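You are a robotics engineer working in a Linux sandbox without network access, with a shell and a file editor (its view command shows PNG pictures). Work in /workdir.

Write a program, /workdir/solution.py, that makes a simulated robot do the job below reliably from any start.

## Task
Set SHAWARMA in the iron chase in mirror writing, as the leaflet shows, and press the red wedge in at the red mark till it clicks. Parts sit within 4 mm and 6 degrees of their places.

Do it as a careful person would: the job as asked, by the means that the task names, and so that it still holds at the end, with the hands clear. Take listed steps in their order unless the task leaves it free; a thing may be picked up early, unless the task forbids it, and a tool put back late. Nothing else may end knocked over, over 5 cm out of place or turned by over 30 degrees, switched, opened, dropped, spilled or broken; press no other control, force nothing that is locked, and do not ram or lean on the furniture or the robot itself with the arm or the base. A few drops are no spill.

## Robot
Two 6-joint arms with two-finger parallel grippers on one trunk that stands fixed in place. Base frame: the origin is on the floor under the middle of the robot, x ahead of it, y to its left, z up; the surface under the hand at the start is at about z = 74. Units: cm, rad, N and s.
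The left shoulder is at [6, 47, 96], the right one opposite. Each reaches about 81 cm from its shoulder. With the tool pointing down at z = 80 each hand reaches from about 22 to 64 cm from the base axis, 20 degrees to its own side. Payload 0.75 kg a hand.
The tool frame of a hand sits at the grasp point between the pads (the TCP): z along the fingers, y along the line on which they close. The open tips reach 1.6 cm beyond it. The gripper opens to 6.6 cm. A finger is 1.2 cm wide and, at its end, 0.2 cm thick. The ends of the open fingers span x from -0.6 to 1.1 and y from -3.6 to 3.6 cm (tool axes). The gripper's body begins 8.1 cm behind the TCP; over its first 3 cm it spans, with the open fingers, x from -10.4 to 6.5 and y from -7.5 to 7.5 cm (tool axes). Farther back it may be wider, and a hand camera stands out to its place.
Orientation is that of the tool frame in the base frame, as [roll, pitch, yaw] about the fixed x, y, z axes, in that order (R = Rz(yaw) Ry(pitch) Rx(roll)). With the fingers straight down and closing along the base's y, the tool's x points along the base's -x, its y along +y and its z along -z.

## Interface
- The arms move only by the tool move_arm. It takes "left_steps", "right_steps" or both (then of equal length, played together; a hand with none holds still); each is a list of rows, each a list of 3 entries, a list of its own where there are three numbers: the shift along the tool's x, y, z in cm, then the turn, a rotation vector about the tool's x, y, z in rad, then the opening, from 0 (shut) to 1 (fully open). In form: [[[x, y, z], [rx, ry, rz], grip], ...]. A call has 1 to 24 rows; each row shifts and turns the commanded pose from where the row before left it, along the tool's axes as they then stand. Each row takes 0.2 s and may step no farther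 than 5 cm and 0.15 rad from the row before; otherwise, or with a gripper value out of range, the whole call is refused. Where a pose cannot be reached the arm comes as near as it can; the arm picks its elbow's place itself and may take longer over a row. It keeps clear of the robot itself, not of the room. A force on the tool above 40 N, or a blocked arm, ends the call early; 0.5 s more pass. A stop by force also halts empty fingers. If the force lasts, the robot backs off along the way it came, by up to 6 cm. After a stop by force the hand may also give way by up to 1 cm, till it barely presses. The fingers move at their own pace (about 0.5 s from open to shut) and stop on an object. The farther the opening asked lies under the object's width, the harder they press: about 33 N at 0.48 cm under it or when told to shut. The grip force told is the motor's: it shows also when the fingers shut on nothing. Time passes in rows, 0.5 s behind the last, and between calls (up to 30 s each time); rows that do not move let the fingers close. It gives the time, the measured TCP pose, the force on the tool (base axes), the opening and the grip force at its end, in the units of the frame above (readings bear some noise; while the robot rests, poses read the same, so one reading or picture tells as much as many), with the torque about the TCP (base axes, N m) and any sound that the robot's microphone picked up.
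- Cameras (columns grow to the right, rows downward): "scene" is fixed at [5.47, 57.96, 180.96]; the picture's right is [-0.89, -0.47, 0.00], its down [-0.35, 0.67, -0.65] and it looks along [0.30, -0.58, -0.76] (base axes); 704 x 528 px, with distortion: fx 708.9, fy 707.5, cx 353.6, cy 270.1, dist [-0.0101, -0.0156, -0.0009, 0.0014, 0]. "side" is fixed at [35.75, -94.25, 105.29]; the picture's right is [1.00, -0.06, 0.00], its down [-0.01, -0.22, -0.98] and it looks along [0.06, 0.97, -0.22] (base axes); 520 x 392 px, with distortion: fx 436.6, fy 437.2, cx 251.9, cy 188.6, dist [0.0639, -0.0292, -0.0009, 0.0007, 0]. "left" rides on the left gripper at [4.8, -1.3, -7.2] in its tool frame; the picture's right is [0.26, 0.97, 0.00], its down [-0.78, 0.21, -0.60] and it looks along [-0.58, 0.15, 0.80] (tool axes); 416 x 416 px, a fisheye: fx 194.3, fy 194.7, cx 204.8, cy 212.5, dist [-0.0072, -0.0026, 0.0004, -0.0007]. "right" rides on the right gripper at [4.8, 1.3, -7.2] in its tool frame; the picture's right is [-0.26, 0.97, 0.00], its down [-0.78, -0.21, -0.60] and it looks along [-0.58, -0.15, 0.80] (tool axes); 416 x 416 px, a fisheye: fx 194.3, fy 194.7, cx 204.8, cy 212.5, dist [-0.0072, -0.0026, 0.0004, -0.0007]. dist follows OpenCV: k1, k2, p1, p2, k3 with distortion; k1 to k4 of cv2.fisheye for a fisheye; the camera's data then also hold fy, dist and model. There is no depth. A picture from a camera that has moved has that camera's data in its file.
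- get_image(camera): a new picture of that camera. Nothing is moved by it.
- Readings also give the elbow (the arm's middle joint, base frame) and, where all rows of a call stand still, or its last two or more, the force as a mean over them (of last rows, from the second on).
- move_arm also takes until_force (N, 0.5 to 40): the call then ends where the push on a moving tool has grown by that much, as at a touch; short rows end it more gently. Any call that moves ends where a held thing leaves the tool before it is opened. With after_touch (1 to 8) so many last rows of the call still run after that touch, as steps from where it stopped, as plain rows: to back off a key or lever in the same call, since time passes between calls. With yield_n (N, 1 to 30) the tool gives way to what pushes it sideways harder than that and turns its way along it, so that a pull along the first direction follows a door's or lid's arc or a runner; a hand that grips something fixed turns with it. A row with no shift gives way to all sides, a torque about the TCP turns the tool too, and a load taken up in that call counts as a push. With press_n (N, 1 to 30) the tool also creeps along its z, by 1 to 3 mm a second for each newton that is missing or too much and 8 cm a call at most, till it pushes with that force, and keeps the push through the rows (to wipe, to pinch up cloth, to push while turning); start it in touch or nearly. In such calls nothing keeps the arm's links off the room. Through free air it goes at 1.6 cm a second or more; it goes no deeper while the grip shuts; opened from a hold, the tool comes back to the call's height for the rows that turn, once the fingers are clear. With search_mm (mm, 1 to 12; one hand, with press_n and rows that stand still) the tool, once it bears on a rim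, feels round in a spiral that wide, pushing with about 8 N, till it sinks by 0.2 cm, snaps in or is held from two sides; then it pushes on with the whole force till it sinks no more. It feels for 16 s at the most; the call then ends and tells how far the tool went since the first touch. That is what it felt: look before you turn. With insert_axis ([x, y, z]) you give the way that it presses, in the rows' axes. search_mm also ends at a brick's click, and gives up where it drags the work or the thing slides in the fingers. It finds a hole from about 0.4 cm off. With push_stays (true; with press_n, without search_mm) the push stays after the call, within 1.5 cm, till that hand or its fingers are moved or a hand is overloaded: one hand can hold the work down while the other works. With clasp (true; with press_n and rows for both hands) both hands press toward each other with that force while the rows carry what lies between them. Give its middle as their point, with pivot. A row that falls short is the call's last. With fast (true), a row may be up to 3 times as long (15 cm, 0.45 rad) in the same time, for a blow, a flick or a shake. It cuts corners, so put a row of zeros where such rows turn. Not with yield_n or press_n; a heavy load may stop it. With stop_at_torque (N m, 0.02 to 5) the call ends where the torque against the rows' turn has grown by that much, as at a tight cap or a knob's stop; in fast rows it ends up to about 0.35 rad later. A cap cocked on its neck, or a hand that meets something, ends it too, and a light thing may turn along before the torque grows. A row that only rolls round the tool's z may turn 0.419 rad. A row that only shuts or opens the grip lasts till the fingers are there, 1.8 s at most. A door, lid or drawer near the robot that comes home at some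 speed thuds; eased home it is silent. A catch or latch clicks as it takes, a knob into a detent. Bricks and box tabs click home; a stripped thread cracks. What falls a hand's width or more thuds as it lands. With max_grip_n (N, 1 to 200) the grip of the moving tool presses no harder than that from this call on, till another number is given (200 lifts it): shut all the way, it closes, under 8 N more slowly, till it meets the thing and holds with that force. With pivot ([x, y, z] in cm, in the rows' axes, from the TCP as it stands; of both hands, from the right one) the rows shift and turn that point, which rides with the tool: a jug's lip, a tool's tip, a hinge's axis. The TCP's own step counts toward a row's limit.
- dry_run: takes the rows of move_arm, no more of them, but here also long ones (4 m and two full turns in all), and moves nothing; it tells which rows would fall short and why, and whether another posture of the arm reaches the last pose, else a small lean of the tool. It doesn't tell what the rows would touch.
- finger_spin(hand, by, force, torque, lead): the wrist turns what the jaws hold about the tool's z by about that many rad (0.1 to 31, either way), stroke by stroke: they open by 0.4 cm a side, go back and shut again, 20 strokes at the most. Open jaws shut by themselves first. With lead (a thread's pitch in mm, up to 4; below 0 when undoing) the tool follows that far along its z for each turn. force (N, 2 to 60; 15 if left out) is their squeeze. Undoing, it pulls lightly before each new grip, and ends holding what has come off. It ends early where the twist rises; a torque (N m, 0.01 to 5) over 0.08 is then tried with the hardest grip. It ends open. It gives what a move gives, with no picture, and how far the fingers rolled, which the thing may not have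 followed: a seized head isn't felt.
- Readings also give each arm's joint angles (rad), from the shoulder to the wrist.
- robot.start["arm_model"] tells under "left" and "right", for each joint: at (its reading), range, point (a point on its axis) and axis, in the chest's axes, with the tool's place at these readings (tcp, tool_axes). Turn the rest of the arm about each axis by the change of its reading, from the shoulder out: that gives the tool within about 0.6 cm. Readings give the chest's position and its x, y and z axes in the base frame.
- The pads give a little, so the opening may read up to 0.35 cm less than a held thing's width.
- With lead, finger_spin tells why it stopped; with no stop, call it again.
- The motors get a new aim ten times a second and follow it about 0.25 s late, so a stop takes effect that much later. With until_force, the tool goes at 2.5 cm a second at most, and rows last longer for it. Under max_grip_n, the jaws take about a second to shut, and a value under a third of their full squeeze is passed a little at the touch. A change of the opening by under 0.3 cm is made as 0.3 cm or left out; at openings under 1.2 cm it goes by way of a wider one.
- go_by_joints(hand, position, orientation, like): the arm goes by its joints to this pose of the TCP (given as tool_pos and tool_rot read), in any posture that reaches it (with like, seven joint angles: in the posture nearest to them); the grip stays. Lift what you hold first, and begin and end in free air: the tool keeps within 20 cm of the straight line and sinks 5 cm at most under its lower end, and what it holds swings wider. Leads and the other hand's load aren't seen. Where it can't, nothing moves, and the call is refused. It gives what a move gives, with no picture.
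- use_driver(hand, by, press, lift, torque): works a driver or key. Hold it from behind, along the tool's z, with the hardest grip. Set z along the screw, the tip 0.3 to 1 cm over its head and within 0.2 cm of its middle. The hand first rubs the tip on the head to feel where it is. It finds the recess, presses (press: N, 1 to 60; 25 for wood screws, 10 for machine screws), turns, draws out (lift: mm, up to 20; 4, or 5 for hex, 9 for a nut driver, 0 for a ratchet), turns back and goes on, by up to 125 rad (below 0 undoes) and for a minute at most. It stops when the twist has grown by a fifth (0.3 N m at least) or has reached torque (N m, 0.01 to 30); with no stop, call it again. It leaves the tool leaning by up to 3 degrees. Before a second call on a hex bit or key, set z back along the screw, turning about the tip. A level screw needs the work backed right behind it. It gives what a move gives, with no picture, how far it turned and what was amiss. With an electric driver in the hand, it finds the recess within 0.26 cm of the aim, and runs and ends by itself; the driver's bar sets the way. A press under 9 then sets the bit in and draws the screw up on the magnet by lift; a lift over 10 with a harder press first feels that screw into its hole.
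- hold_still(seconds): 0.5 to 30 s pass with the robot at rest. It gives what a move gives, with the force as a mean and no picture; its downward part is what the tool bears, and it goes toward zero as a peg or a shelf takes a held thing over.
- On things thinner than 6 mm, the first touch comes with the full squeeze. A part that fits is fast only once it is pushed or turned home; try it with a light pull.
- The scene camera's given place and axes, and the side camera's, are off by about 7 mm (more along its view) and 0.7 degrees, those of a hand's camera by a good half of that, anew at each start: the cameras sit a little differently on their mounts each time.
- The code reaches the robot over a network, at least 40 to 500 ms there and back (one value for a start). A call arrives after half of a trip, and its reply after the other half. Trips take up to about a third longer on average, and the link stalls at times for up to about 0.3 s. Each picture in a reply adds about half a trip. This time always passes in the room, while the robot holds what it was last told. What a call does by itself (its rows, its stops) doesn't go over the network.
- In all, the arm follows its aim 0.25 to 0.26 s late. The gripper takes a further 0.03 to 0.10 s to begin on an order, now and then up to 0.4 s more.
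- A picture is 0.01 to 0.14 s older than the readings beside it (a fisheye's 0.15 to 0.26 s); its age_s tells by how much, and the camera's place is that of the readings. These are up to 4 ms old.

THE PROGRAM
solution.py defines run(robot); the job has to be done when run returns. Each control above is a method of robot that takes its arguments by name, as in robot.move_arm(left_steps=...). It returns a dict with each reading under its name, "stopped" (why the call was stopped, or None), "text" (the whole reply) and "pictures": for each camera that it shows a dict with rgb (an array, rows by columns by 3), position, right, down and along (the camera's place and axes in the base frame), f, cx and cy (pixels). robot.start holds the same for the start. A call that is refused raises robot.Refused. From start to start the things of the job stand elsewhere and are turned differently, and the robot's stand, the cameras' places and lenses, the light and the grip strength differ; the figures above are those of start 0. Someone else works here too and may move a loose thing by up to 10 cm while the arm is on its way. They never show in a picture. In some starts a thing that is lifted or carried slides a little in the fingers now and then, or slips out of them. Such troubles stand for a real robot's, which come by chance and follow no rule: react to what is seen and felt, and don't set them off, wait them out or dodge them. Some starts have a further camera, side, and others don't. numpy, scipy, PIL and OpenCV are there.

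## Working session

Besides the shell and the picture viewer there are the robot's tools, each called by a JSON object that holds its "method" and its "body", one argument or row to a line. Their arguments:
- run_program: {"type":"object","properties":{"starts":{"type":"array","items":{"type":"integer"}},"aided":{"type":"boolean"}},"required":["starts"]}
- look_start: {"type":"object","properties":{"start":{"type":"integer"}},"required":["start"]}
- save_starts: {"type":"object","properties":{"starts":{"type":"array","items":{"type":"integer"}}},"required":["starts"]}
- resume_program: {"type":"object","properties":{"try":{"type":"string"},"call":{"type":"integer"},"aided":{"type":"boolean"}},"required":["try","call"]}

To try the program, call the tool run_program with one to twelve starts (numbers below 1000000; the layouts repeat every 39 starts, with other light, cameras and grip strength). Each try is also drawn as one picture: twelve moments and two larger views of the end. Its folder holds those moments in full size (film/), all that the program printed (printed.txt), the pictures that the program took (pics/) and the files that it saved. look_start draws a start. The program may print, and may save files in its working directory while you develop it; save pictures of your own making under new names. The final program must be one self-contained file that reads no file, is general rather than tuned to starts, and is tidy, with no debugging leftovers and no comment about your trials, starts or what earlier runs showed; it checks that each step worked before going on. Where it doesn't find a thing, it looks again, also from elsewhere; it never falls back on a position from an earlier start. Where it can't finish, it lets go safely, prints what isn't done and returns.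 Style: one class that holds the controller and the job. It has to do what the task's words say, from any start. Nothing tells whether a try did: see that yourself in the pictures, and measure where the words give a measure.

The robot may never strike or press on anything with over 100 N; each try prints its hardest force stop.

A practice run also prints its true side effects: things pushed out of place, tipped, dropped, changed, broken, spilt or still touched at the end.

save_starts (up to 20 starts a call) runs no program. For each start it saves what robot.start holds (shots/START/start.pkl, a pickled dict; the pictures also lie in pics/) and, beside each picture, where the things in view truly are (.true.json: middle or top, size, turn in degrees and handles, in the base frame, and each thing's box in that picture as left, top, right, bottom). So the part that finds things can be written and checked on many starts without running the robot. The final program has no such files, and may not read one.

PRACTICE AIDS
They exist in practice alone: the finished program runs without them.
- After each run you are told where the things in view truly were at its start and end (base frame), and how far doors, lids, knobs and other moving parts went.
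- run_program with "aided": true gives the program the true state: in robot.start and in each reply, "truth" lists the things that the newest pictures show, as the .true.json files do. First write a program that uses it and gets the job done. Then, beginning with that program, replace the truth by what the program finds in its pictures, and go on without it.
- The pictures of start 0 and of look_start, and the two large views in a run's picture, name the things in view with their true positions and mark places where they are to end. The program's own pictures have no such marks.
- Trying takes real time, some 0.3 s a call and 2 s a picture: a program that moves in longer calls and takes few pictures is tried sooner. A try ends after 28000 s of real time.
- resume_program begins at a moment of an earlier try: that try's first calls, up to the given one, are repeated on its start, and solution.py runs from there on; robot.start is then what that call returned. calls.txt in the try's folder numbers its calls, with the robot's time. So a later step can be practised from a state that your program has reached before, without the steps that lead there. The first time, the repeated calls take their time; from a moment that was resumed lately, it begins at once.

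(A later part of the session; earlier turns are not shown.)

View /workdir/v/a.png

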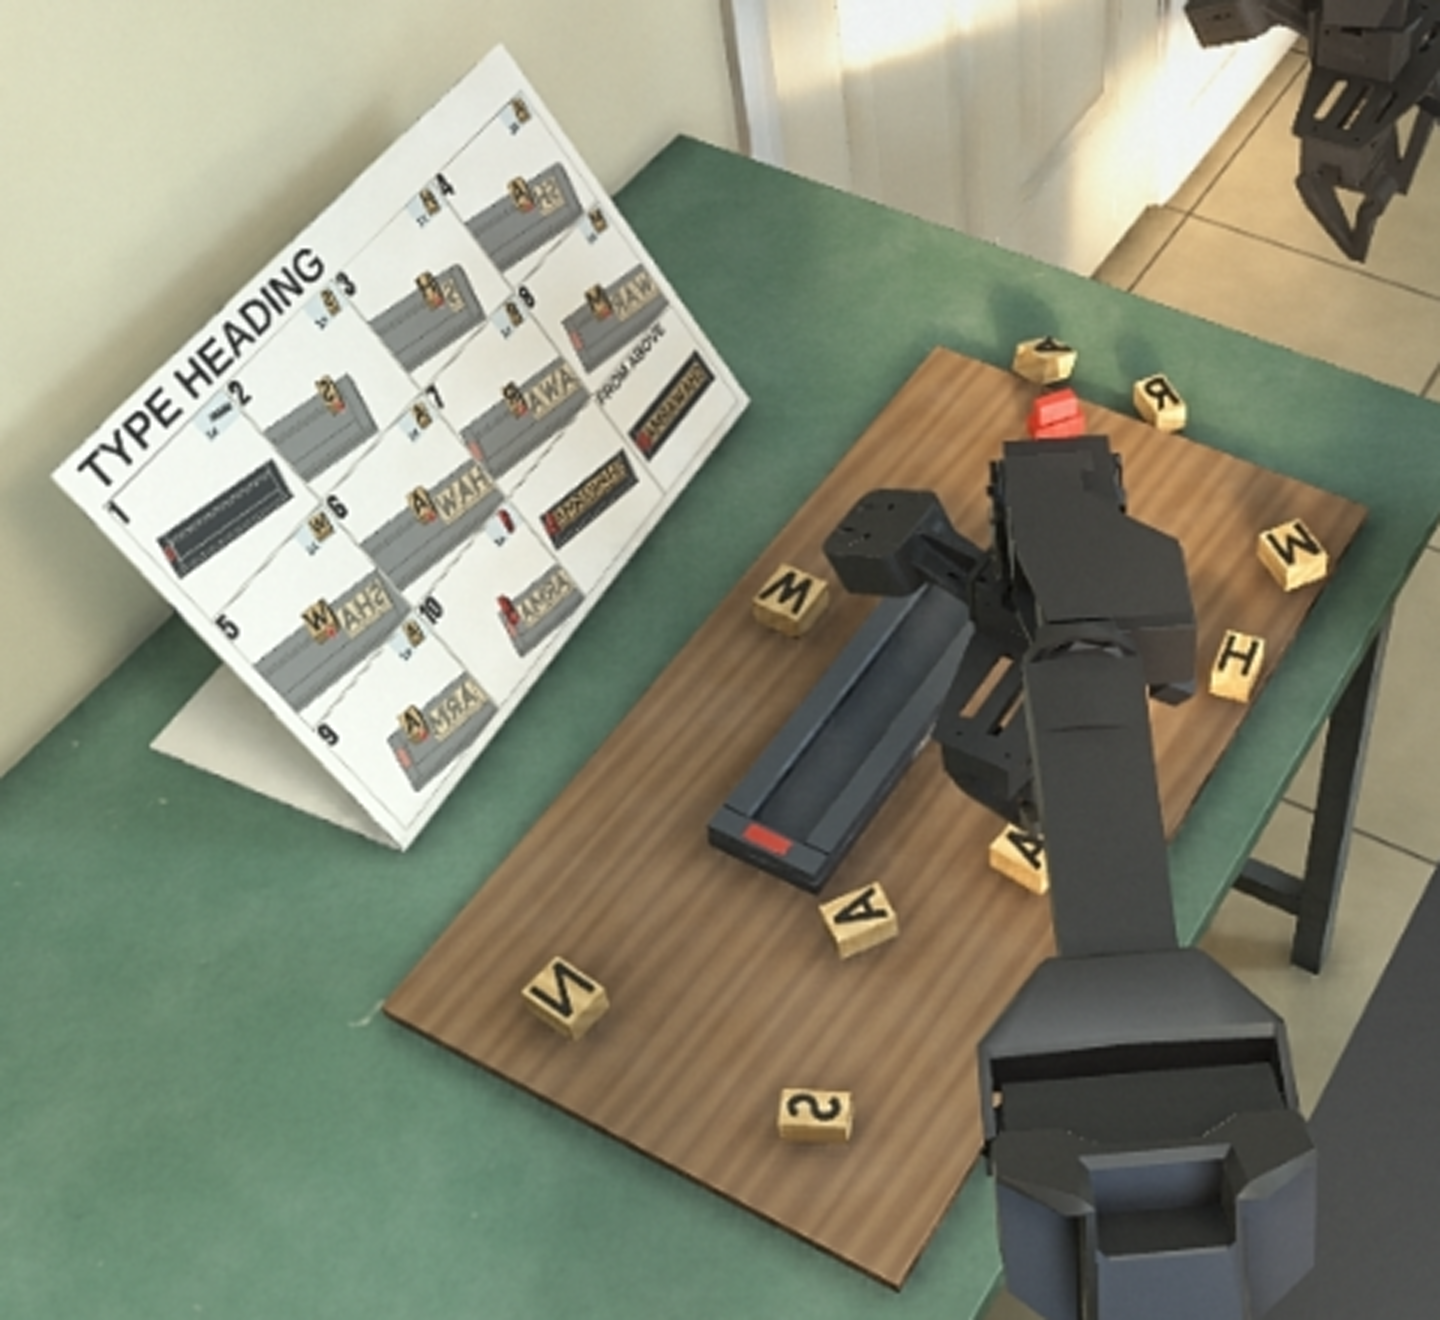

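View /workdir/v/b.png

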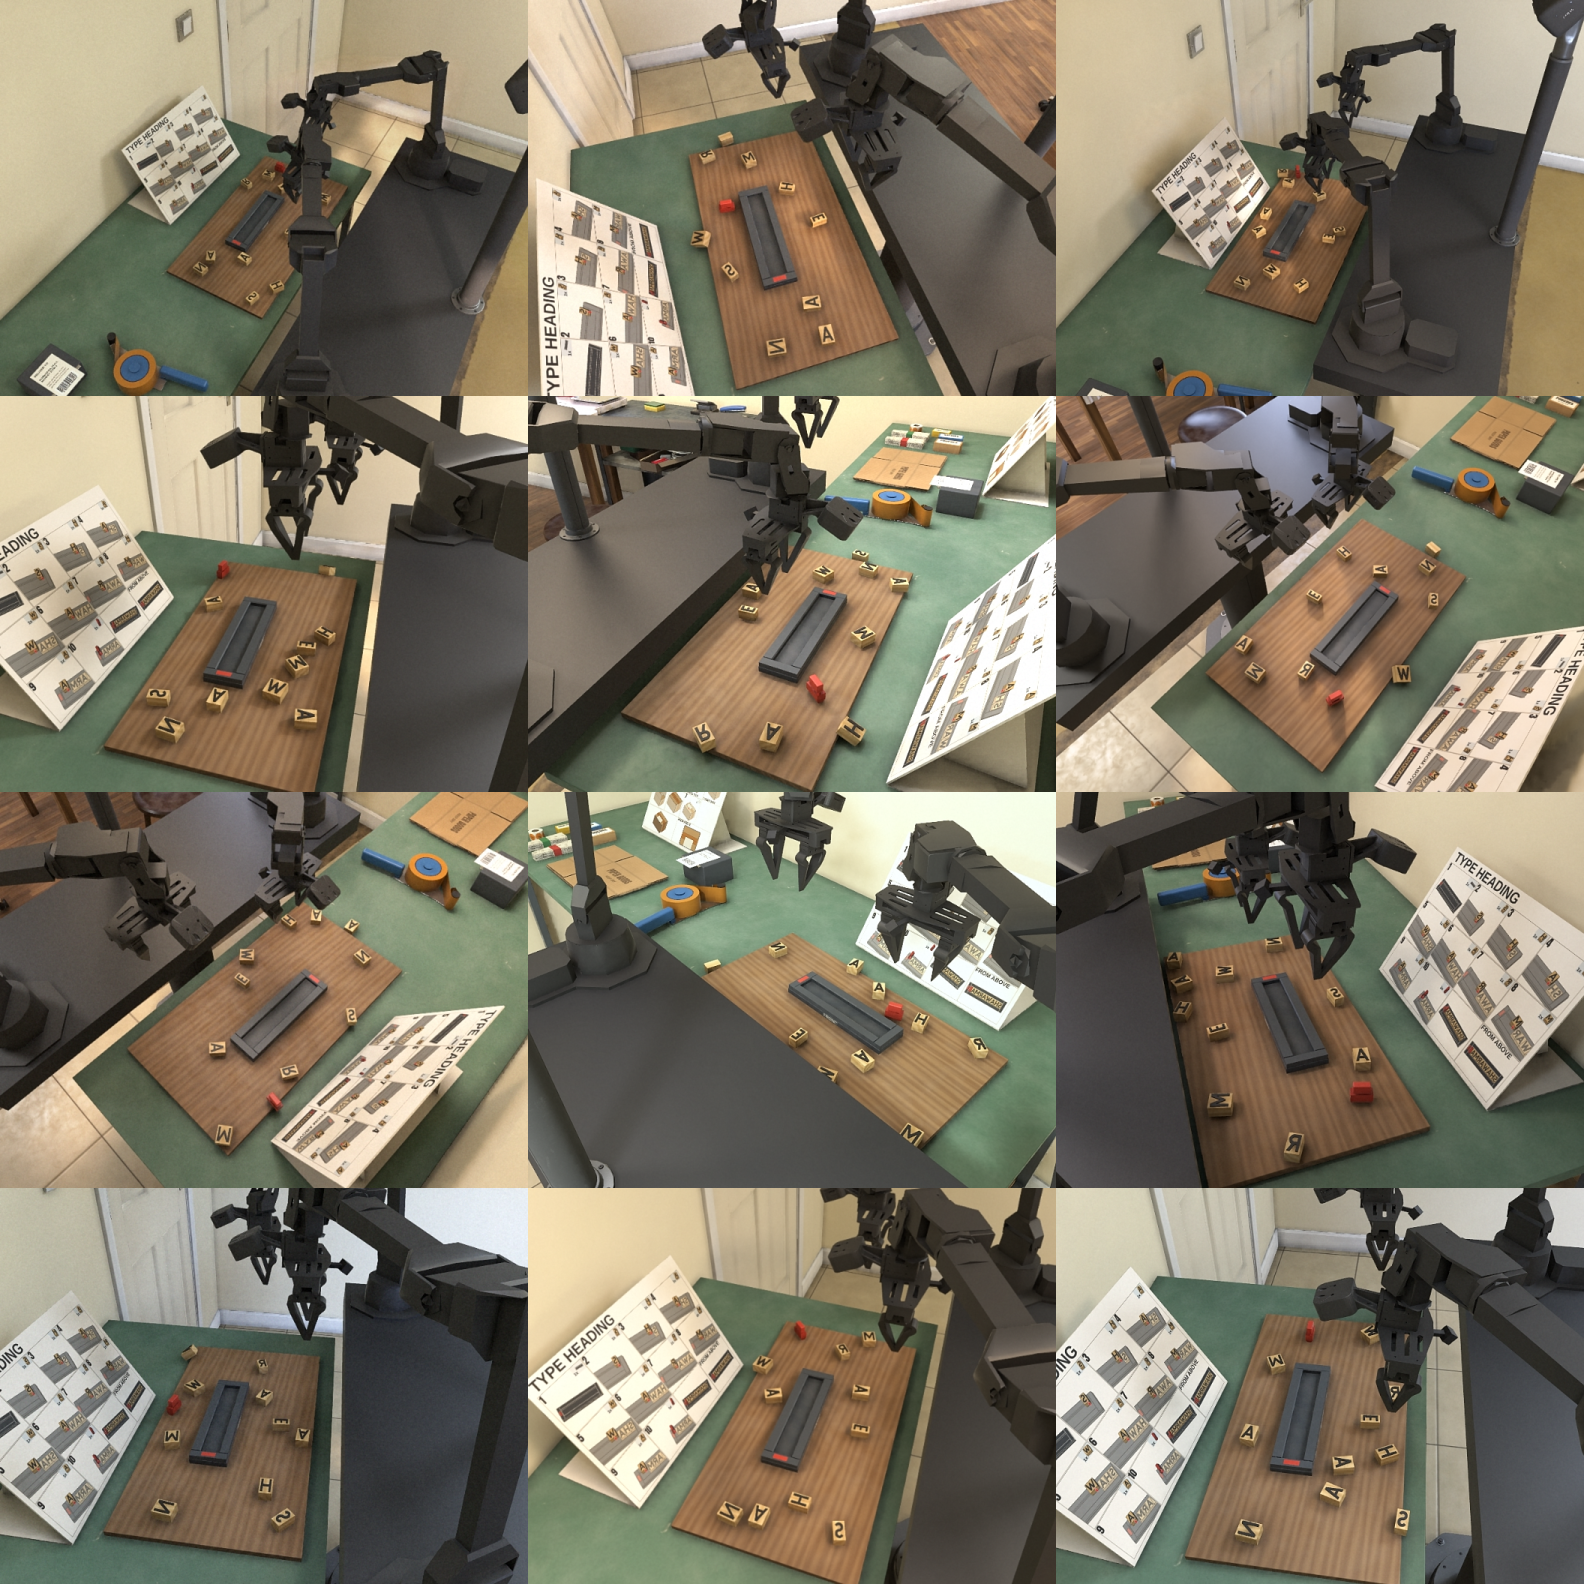

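{"method": "look_start", "body": {
  "start": 37
}}

```text
time: 0.0
left_tool_pos: [31.5, 16.24, 108.09]
left_tool_rot: [3.133, -0.007, 3.142]
left_ft_force: [-0.6, 0.0, -0.4]
left_torque: [0.01, -0.03, 0.0]
left_opening: 6.6
left_grasp_force: 0.0
left_joint angles: [0.878, 0.15, 0.0, 1.311, 0.0, 1.693, 0.876]
left_elbow: [12.61, 38.99, 124.81]
right_tool_pos: [37.32, -18.77, 100.07]
right_tool_rot: [-3.135, -0.007, -3.14]
right_ft_force: [0.5, -0.3, -0.7]
right_torque: [-0.03, 0.0, -0.01]
right_opening: 6.6
right_grasp_force: 0.1
right_joint angles: [0.733, 0.229, 0.0, 1.47, 0.0, 1.454, 0.73]
right_elbow: [15.4, -38.58, 123.91]
chest position: [-0.01, 0.01, 96.0]
chest axes: [[1.0, 0.0004, 0.0], [-0.0004, 1.0, 0.0], [0.0, 0.0, 1.0]]
pictures: runs/003_start37/pics/000_scene.png, runs/003_start37/pics/000_right.png, runs/003_start37/pics/000_left.png, runs/003_start37/pics/000_side.png
```

```bash
cd /workdir; python3 -c "
import cv2,numpy as np
im=cv2.imread('shots/9/pics/000_scene.png')
cv2.imwrite('v/a.png',cv2.resize(im[60:520,220:704],None,fx=3,fy=3,interpolation=cv2.INTER_CUBIC))
ims=[cv2.imread(f'shots/{s}/pics/000_{c}.png') for s in (5,6,22,30,33,37) for c in ('left','right')]
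cv2.imwrite('v/b.png',np.vstack([np.hstack(ims[i:i+4]) for i in range(0,12,4)]))
"
```

```text
(no output)
```

View /workdir/v/a.png

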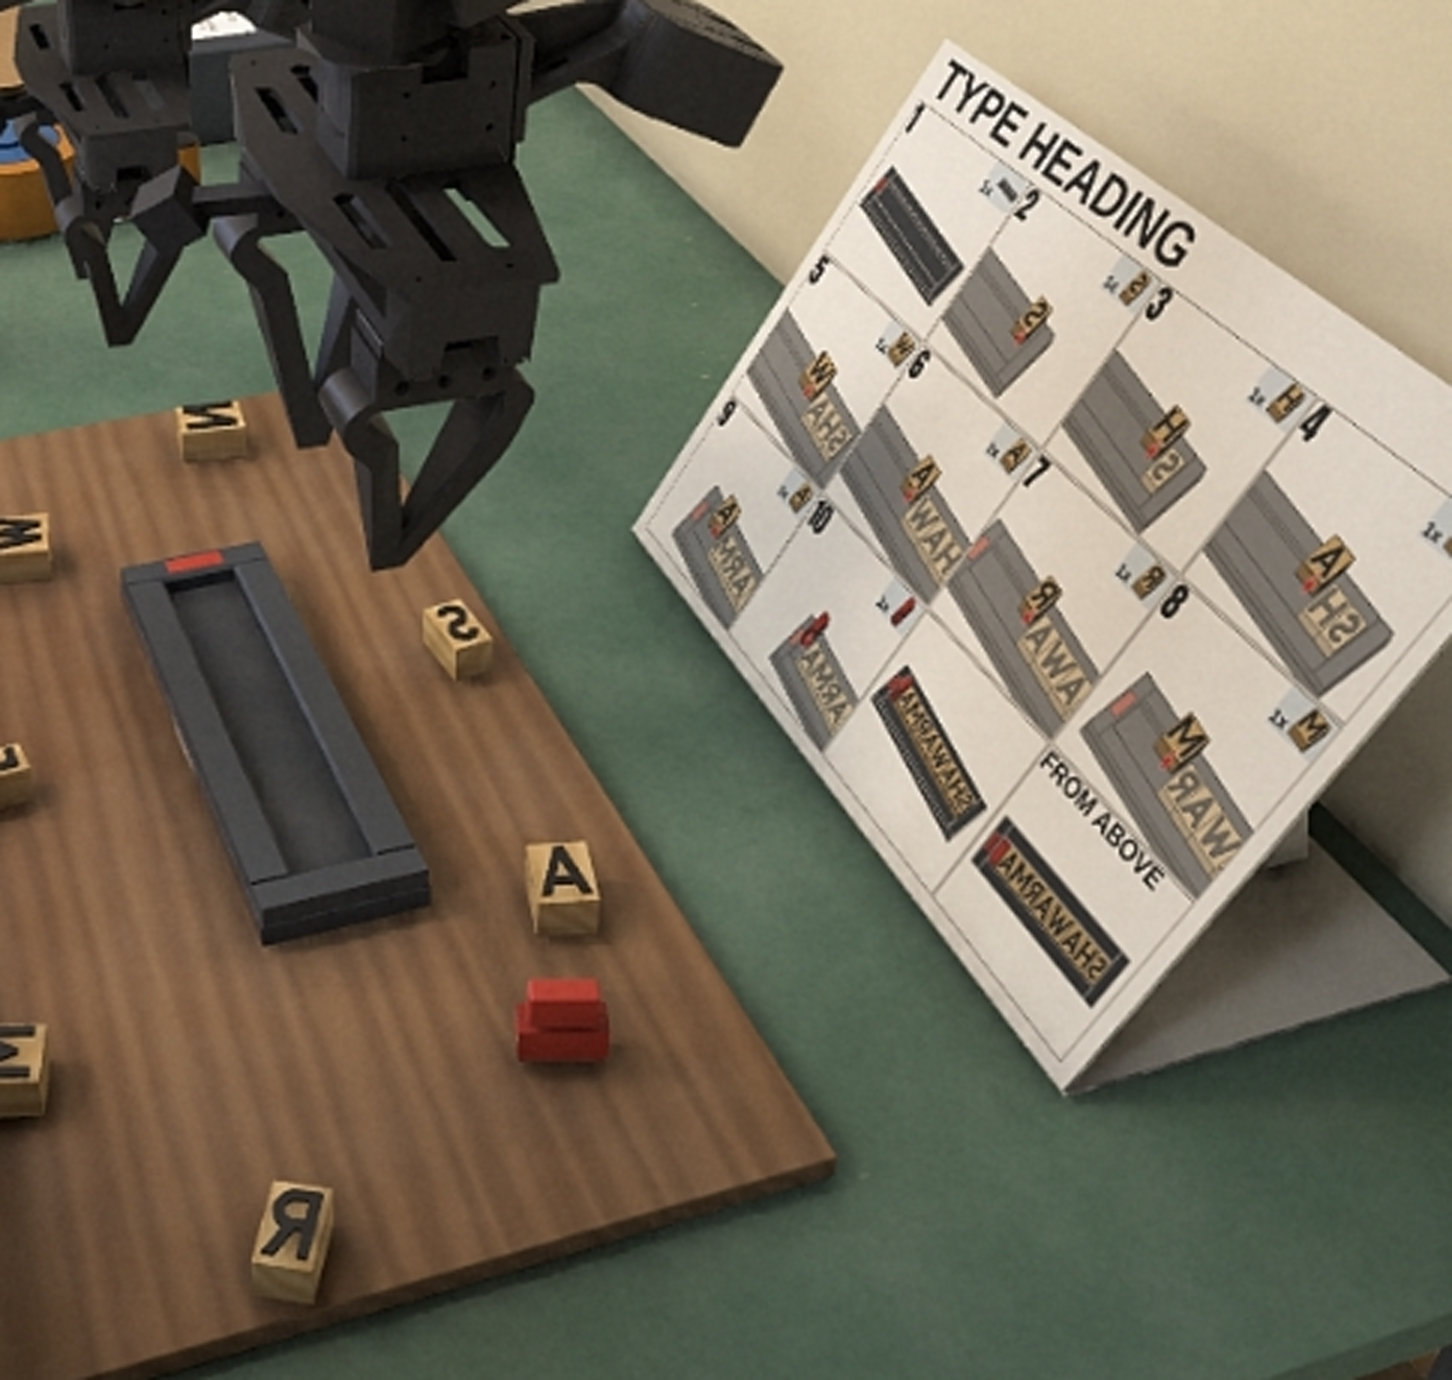

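View /workdir/v/b.png

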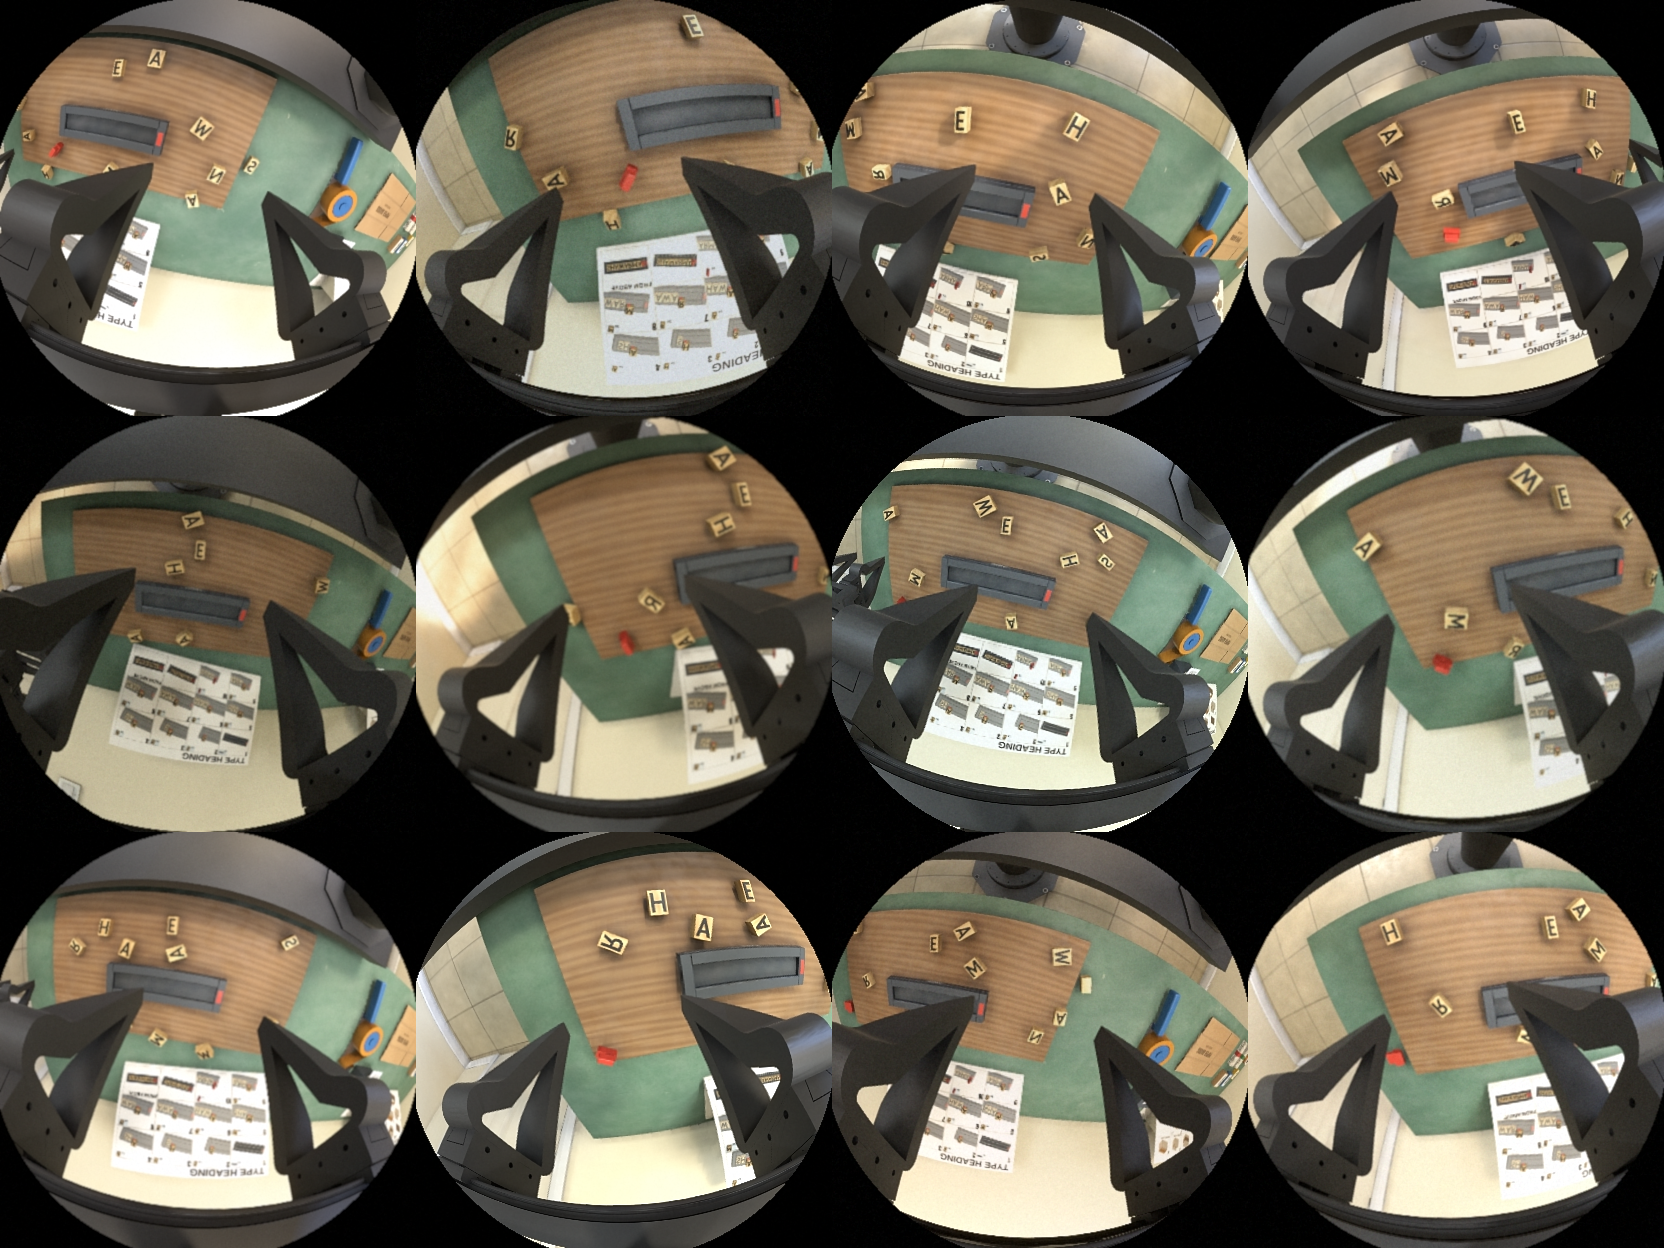

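View /workdir/runs/003_start37/pics/000_scene.png

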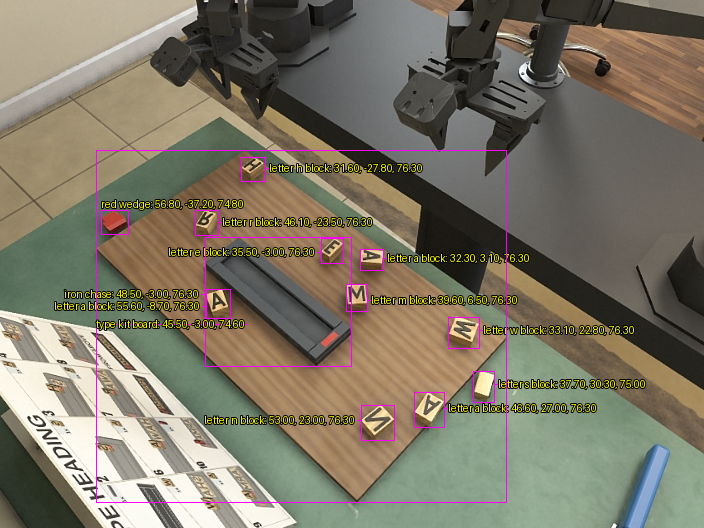

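```bash
cd /workdir; python3 -c "
import cv2,numpy as np,pickle,json
from scipy.spatial.transform import Rotation as R
im=cv2.imread('shots/0/pics/000_side.png')
cv2.imwrite('v/a.png',cv2.resize(im[0:392,150:520],None,fx=3.5,fy=3.5,interpolation=cv2.INTER_CUBIC))
np.set_printoptions(precision=3,suppress=True,linewidth=200)
for s in range(0,40,3):
    st=pickle.load(open(f'shots/{s}/start.pkl','rb'))
    for h in ('left','right'):
        p=st['pictures'][h]; Rt=R.from_euler('xyz',st[h+'_tool_rot']).as_matrix()
        print(s,h,Rt.T@(p['position']-st[h+'_tool_pos']),Rt.T@p['right'],Rt.T@p['along'],p['f'],p['fy'],p['cx'],p['cy'],p['dist'])
    print('   side',st['pictures']['side']['position'],st['pictures']['side']['f'])
names={}
for s in range(40):
  for c in ('scene','left','right','side'):
    for t in json.load(open(f'shots/{s}/pics/000_{c}.true.json'))['things']:
        names.setdefault(t['name'],t)
        if t['tilt']>60 and c=='scene': print(s,t)
for n,t in names.items(): print(t)
"
```

```text
0 left [ 4.748 -1.327 -7.224] [ 0.257  0.966 -0.002] [-0.576  0.154  0.802] 194.3 194.7 204.8 212.5 [-0.007 -0.003  0.    -0.001]
0 right [ 4.824  1.307 -7.202] [-0.256  0.967 -0.002] [-0.576 -0.151  0.803] 194.3 194.7 204.8 212.5 [-0.007 -0.003  0.    -0.001]
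   side [ 35.75 -94.25 105.29] 436.6
3 left [ 4.93  -1.251 -7.227] [ 0.256  0.967 -0.002] [-0.578  0.154  0.801] 194.3 194.7 204.8 212.5 [-0.007 -0.003  0.    -0.001]
3 right [ 4.844  1.255 -7.172] [-0.256  0.967 -0.002] [-0.578 -0.152  0.802] 194.3 194.7 204.8 212.5 [-0.007 -0.003  0.    -0.001]
   side [ 24.92  91.19 111.09] 528.4
6 left [ 4.926 -1.277 -7.237] [0.256 0.967 0.001] [-0.576  0.152  0.803] 194.3 194.7 204.8 212.5 [-0.007 -0.003  0.    -0.001]
6 right [ 4.828  1.286 -7.178] [-0.257  0.967  0.001] [-0.576 -0.154  0.803] 194.3 194.7 204.8 212.5 [-0.007 -0.003  0.    -0.001]
   side [ 28.95 -84.24 107.73] 401.3
9 left [ 4.901 -1.391 -7.221] [ 0.256  0.967 -0.   ] [-0.577  0.153  0.802] 194.3 194.7 204.8 212.5 [-0.007 -0.003  0.    -0.001]
9 right [ 4.811  1.281 -7.175] [-0.256  0.967  0.   ] [-0.577 -0.153  0.802] 194.3 194.7 204.8 212.5 [-0.007 -0.003  0.    -0.001]
   side [ 14.55  81.97 106.36] 533.8
12 left [ 4.795 -1.272 -7.191] [0.256 0.967 0.001] [-0.578  0.152  0.801] 194.3 194.7 204.8 212.5 [-0.007 -0.003  0.    -0.001]
12 right [ 4.86   1.296 -7.188] [-0.256  0.967 -0.   ] [-0.578 -0.153  0.802] 194.3 194.7 204.8 212.5 [-0.007 -0.003  0.    -0.001]
   side [ 53.42 -85.14 126.24] 533.8
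15 left [ 4.885 -1.165 -7.229] [0.254 0.967 0.   ] [-0.578  0.152  0.802] 194.3 194.7 204.8 212.5 [-0.007 -0.003  0.    -0.001]
15 right [ 4.824  1.274 -7.165] [-0.257  0.966  0.   ] [-0.577 -0.154  0.802] 194.3 194.7 204.8 212.5 [-0.007 -0.003  0.    -0.001]
   side [  0.72 -89.84 129.35] 533.8
18 left [ 4.909 -1.241 -7.229] [0.257 0.966 0.001] [-0.577  0.153  0.803] 194.3 194.7 204.8 212.5 [-0.007 -0.003  0.    -0.001]
18 right [ 4.853  1.245 -7.212] [-0.255  0.967  0.002] [-0.576 -0.153  0.803] 194.3 194.7 204.8 212.5 [-0.007 -0.003  0.    -0.001]
   side [ 22.95 -80.74 110.13] 465.0
21 left [ 4.91  -1.278 -7.231] [ 0.254  0.967 -0.   ] [-0.578  0.152  0.802] 194.3 194.7 204.8 212.5 [-0.007 -0.003  0.    -0.001]
21 right [ 4.83   1.213 -7.203] [-0.257  0.966 -0.001] [-0.576 -0.153  0.803] 194.3 194.7 204.8 212.5 [-0.007 -0.003  0.    -0.001]
   side [ 18.6  -93.18 110.36] 516.5
24 left [ 4.764 -1.287 -7.201] [0.257 0.967 0.002] [-0.577  0.151  0.803] 194.3 194.7 204.8 212.5 [-0.007 -0.003  0.    -0.001]
24 right [ 4.853  1.266 -7.198] [-0.256  0.967  0.001] [-0.577 -0.154  0.802] 194.3 194.7 204.8 212.5 [-0.007 -0.003  0.    -0.001]
   side [ 55.11 128.54 117.36] 533.8
27 left [ 4.84  -1.196 -7.239] [ 0.256  0.967 -0.   ] [-0.577  0.153  0.802] 194.3 194.7 204.8 212.5 [-0.007 -0.003  0.    -0.001]
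27 right [ 4.871  1.261 -7.18 ] [-0.255  0.967 -0.001] [-0.577 -0.152  0.803] 194.3 194.7 204.8 212.5 [-0.007 -0.003  0.    -0.001]
   side [ -36.93 -132.8   153.59] 533.8
30 left [ 4.906 -1.35  -7.227] [0.256 0.967 0.001] [-0.576  0.152  0.803] 194.3 194.7 204.8 212.5 [-0.007 -0.003  0.    -0.001]
30 right [ 4.851  1.257 -7.213] [-0.257  0.966  0.   ] [-0.576 -0.153  0.803] 194.3 194.7 204.8 212.5 [-0.007 -0.003  0.    -0.001]
   side [ -1.75 154.22 160.07] 533.8
33 left [ 4.91  -1.183 -7.213] [ 0.255  0.967 -0.   ] [-0.578  0.153  0.802] 194.3 194.7 204.8 212.5 [-0.007 -0.003  0.    -0.001]
33 right [ 4.858  1.262 -7.18 ] [-0.256  0.967 -0.001] [-0.577 -0.152  0.802] 194.3 194.7 204.8 212.5 [-0.007 -0.003  0.    -0.001]
   side [  5.37  88.31 124.92] 445.5
36 left [ 4.886 -1.387 -7.234] [0.257 0.966 0.   ] [-0.577  0.153  0.802] 194.3 194.7 204.8 212.5 [-0.007 -0.003  0.    -0.001]
36 right [ 4.808  1.266 -7.188] [-0.254  0.967 -0.   ] [-0.578 -0.152  0.802] 194.3 194.7 204.8 212.5 [-0.007 -0.003  0.    -0.001]
   side [  3.81 -80.53 124.79] 533.8
39 left [ 4.8   -1.144 -7.114] [0.256 0.967 0.002] [-0.577  0.151  0.803] 194.3 194.7 204.8 212.5 [-0.007 -0.003  0.    -0.001]
39 right [ 4.866  1.274 -7.162] [-0.255  0.967  0.001] [-0.578 -0.153  0.802] 194.3 194.7 204.8 212.5 [-0.007 -0.003  0.    -0.001]
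   side [  -7.71 -150.1   151.68] 533.8
2 {'name': 'letter a block', 'centre': [46.5, -36.5, 75.3], 'size': [2.6, 3.6, 2.3], 'yaw': 165.0, 'tilt': 90, 'foot_top_z': [74.0, 76.6], 'box': [254, 175, 275, 196]}
6 {'name': 'letter a block', 'centre': [50.9, 30.3, 75.3], 'size': [2.6, 3.6, 2.3], 'yaw': 16.0, 'tilt': 90, 'foot_top_z': [74.0, 76.6], 'box': [492, 194, 514, 216]}
8 {'name': 'letter s block', 'centre': [27.9, 39.7, 75.0], 'size': [2.0, 3.6, 2.3], 'yaw': 16.0, 'tilt': 90, 'foot_top_z': [74.0, 76.0], 'box': [234, 223, 258, 243]}
26 {'name': 'letter a block', 'centre': [55.4, -4.3, 75.3], 'size': [2.6, 3.6, 2.3], 'yaw': 22.0, 'tilt': 90, 'foot_top_z': [74.0, 76.6], 'box': [244, 250, 265, 271]}
27 {'name': 'letter s block', 'centre': [29.7, 35.9, 75.0], 'size': [2.0, 3.6, 2.3], 'yaw': -34.0, 'tilt': 90, 'foot_top_z': [74.0, 76.0], 'box': [347, 450, 379, 476]}
27 {'name': 'letter r block', 'centre': [40.4, -32.7, 75.1], 'size': [2.2, 3.6, 2.3], 'yaw': 25.0, 'tilt': 90, 'foot_top_z': [74.0, 76.2], 'box': [485, 171, 498, 185]}
28 {'name': 'letter a block', 'centre': [41.3, -41.9, 75.3], 'size': [2.6, 3.6, 2.3], 'yaw': 73.0, 'tilt': 90, 'foot_top_z': [74.0, 76.6], 'box': [268, 448, 305, 492]}
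29 {'name': 'letter s block', 'centre': [59.9, 24.6, 75.0], 'size': [2.0, 3.6, 2.3], 'yaw': -3.0, 'tilt': 90, 'foot_top_z': [74.0, 76.0], 'box': [242, 435, 271, 468]}
31 {'name': 'red wedge', 'centre': [42.0, -38.2, 74.8], 'size': [1.6, 3.6, 3.8], 'yaw': 96.0, 'tilt': 90, 'foot_top_z': [74.0, 75.6], 'box': [387, 463, 421, 498]}
34 {'name': 'red wedge', 'centre': [61.5, -11.2, 75.2], 'size': [1.6, 3.6, 3.8], 'yaw': 2.0, 'tilt': 68, 'foot_top_z': [73.7, 76.6], 'box': [205, 242, 234, 268]}
36 {'name': 'letter h block', 'centre': [42.9, -37.6, 75.2], 'size': [2.4, 3.6, 2.3], 'yaw': -162.0, 'tilt': 90, 'foot_top_z': [74.0, 76.4], 'box': [367, 196, 382, 209]}
37 {'name': 'letter s block', 'centre': [37.7, 30.3, 75.0], 'size': [2.0, 3.6, 2.3], 'yaw': -12.0, 'tilt': 90, 'foot_top_z': [74.0, 76.0], 'box': [473, 371, 494, 402]}
37 {'name': 'red wedge', 'centre': [56.8, -37.2, 74.8], 'size': [1.6, 3.6, 3.8], 'yaw': -97.0, 'tilt': 90, 'foot_top_z': [74.0, 75.6], 'box': [101, 210, 128, 234]}
38 {'name': 'letter a block', 'centre': [43.9, 25.9, 75.3], 'size': [2.6, 3.6, 2.3], 'yaw': -131.0, 'tilt': 90, 'foot_top_z': [74.0, 76.6], 'box': [408, 160, 426, 180]}
38 {'name': 'letter r block', 'centre': [52.9, -41.4, 75.8], 'size': [2.2, 3.6, 2.3], 'yaw': -11.0, 'tilt': 90, 'foot_top_z': [74.0, 77.6], 'box': [406, 468, 425, 491]}
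{'name': 'letter s block', 'centre': [41.9, 17.4, 76.3], 'size': [2.0, 3.6, 2.3], 'yaw': -65.0, 'tilt': 0, 'foot_top_z': [75.2, 77.5], 'box': [260, 433, 285, 451]}
{'name': 'letter h block', 'centre': [35.2, -21.3, 76.3], 'size': [2.4, 3.6, 2.3], 'yaw': 10.0, 'tilt': 0, 'foot_top_z': [75.2, 77.5], 'box': [404, 280, 421, 304]}
{'name': 'letter a block', 'centre': [59.6, -40.7, 75.8], 'size': [2.6, 3.6, 2.3], 'yaw': -12.0, 'tilt': 25, 'foot_top_z': [74.0, 77.6], 'box': [337, 182, 359, 199]}
{'name': 'letter w block', 'centre': [62.8, -12.5, 76.3], 'size': [3.4, 3.6, 2.3], 'yaw': 0.0, 'tilt': 0, 'foot_top_z': [75.2, 77.5], 'box': [250, 258, 277, 283]}
{'name': 'letter r block', 'centre': [50.5, -41.1, 75.1], 'size': [2.2, 3.6, 2.3], 'yaw': -126.0, 'tilt': 0, 'foot_top_z': [74.0, 76.3], 'box': [378, 195, 395, 213]}
{'name': 'letter m block', 'centre': [36.0, -31.5, 76.3], 'size': [3.0, 3.6, 2.3], 'yaw': 55.0, 'tilt': 0, 'foot_top_z': [75.2, 77.5], 'box': [419, 243, 442, 267]}
{'name': 'red wedge', 'centre': [55.4, -34.7, 77.1], 'size': [1.6, 3.6, 3.8], 'yaw': 142.0, 'tilt': 0, 'foot_top_z': [75.2, 79.0], 'box': [342, 199, 361, 216]}
{'name': 'letter e block', 'centre': [40.5, -8.0, 76.3], 'size': [1.8, 3.6, 2.3], 'yaw': -85.0, 'tilt': 0, 'foot_top_z': [75.2, 77.5]}
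{'name': 'type kit board', 'centre': [50.5, -8.0, 74.6], 'size': [62.0, 34.0, 1.2], 'yaw': -90.0, 'tilt': 0, 'foot_top_z': [74.0, 75.2], 'box': [127, 185, 456, 501]}
{'name': 'iron chase', 'centre': [53.5, -8.0, 76.3], 'size': [26.3, 7.6, 2.3], 'yaw': -90.0, 'tilt': 0, 'foot_top_z': [75.2, 77.5], 'box': [235, 264, 324, 369]}
{'name': 'letter n block', 'centre': [58.0, 18.0, 76.3], 'size': [2.8, 3.6, 2.3], 'yaw': -97.0, 'tilt': 0, 'foot_top_z': [75.2, 77.5], 'box': [174, 389, 203, 417]}
{'name': 'type leaflet', 'centre': [69.3, 13.7, 87.3], 'size': [42.0, 19.3, 26.5], 'yaw': -91.0, 'tilt': 0, 'foot_top_z': [74.0, 100.5], 'box': [127, 156, 285, 360]}
{'name': 'blue tape gun', 'centre': [39.9, 67.9, 76.9], 'size': [30.7, 12.5, 5.8], 'yaw': 10.0, 'tilt': 0, 'foot_top_z': [74.0, 79.8], 'handles': [[31.0, 64.6, 76.9]]}
```

View /workdir/v/a.png

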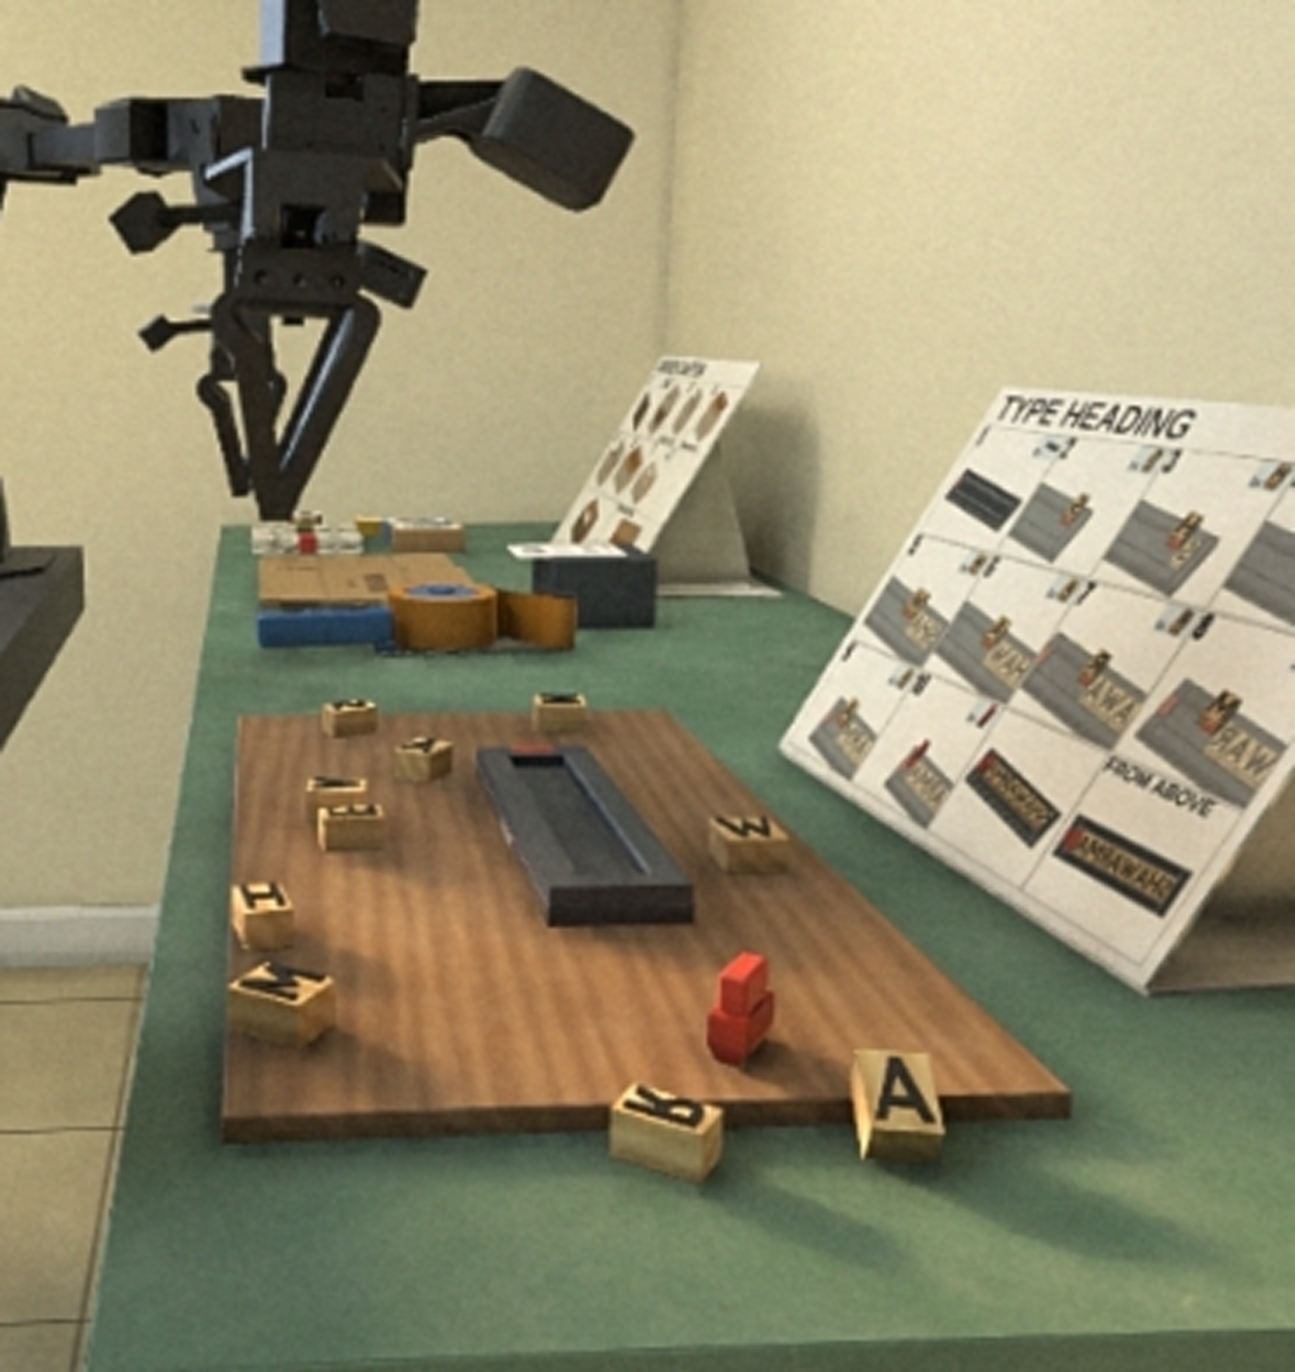

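```bash
cd /workdir; mkdir -p exp; cat > exp/e1.py <<'E'
import numpy as np, time, pickle, os, sys
from scipy.spatial.transform import Rotation as Rot
np.set_printoptions(precision=3,suppress=True,linewidth=200)
def run(robot):
    print(os.getcwd(), os.cpu_count(), [a for a in dir(robot) if not a.startswith('_')])
    st=robot.start
    print(st.keys()); print(st.get('truth'))
    t=time.time()
    def show(r,h='right'):
        nonlocal t
        print('%.2f real'%(time.time()-t),r['time'],r[h+'_tool_pos'],r[h+'_tool_rot'],r[h+'_ft_force'],r[h+'_opening'],r[h+'_joint angles'],r['stopped'],list(r.get('pictures',{}))); t=time.time()
    Z=[[0,0,0],[0,0,0],1]
    r=robot.move_arm(right_steps=[Z]); show(r); print(r['text']); print(r.keys())
    for i in range(3):
        r=robot.move_arm(right_steps=[Z]); show(r)
    print('down 10')
    r=robot.move_arm(right_steps=[[[0,0,2],[0,0,0],1]]*5); show(r); print(r['text'])
    for i in range(3):
        r=robot.move_arm(right_steps=[Z]); show(r)
    for ax in range(3):
      for sg in (1,-1):
        print('small',ax,sg)
        for i in range(8):
            d=[0,0,0]; d[ax]=0.1*sg
            r=robot.move_arm(right_steps=[[d,[0,0,0],1]]); show(r)
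    r=robot.get_image(camera='right'); print(time.time()-t, r.keys(), r['text']); t=time.time()
    r=robot.get_image(camera='scene'); print(time.time()-t); t=time.time()
    r=robot.dry_run(right_steps=[[[-30,0,10],[0,0,0],1]]); print(time.time()-t, {k:v for k,v in r.items() if k!='truth'}); t=time.time()
    r=robot.go_by_joints(hand='right',position=[38.5,-10,84],orientation=[np.pi,0,np.pi/2]); show(r); print(r['text'])
    r=robot.hold_still(seconds=1); show(r); print(r['text'])
    r=robot.get_image(camera='right')
    r=robot.move_arm(right_steps=[Z]); show(r)
    r=robot.go_by_joints(hand='right',position=[38.5,-10,84],orientation=[np.pi,0,-np.pi/2]); show(r)
    r=robot.get_image(camera='right')
    r=robot.go_by_joints(hand='right',position=[38.5,-10,81],orientation=[np.pi,0,-np.pi/2]); show(r)
    r=robot.get_image(camera='right')
    r=robot.go_by_joints(hand='right',position=[47.6,-18,81],orientation=[np.pi,0,np.pi]); show(r)
    r=robot.get_image(camera='right')
    r=robot.go_by_joints(hand='right',position=[47.6,-18,84],orientation=[np.pi,0,np.pi]); show(r)
    r=robot.go_by_joints(hand='right',position=[44.4,-25.7,83],orientation=[np.pi,0,np.pi]); show(r)
    r=robot.get_image(camera='right')
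    r=robot.go_by_joints(hand='right',position=[44.4,-25.7,83],orientation=[np.pi,0,-np.pi/2]); show(r)
    r=robot.get_image(camera='right')
    r=robot.go_by_joints(hand='left',position=[38.5,6,82],orientation=[np.pi,0,np.pi/2]); show(r,'left')
    r=robot.get_image(camera='left')
    r=robot.go_by_joints(hand='left',position=[38.5,6,82],orientation=[np.pi,0,-np.pi/2]); show(r,'left')
    r=robot.get_image(camera='left')
    t=time.time(); a=np.random.rand(500,500); 
    for i in range(20): a@a
    print('mm',time.time()-t)
E
cp exp/e1.py solution.py
```

```text
(no output)
```

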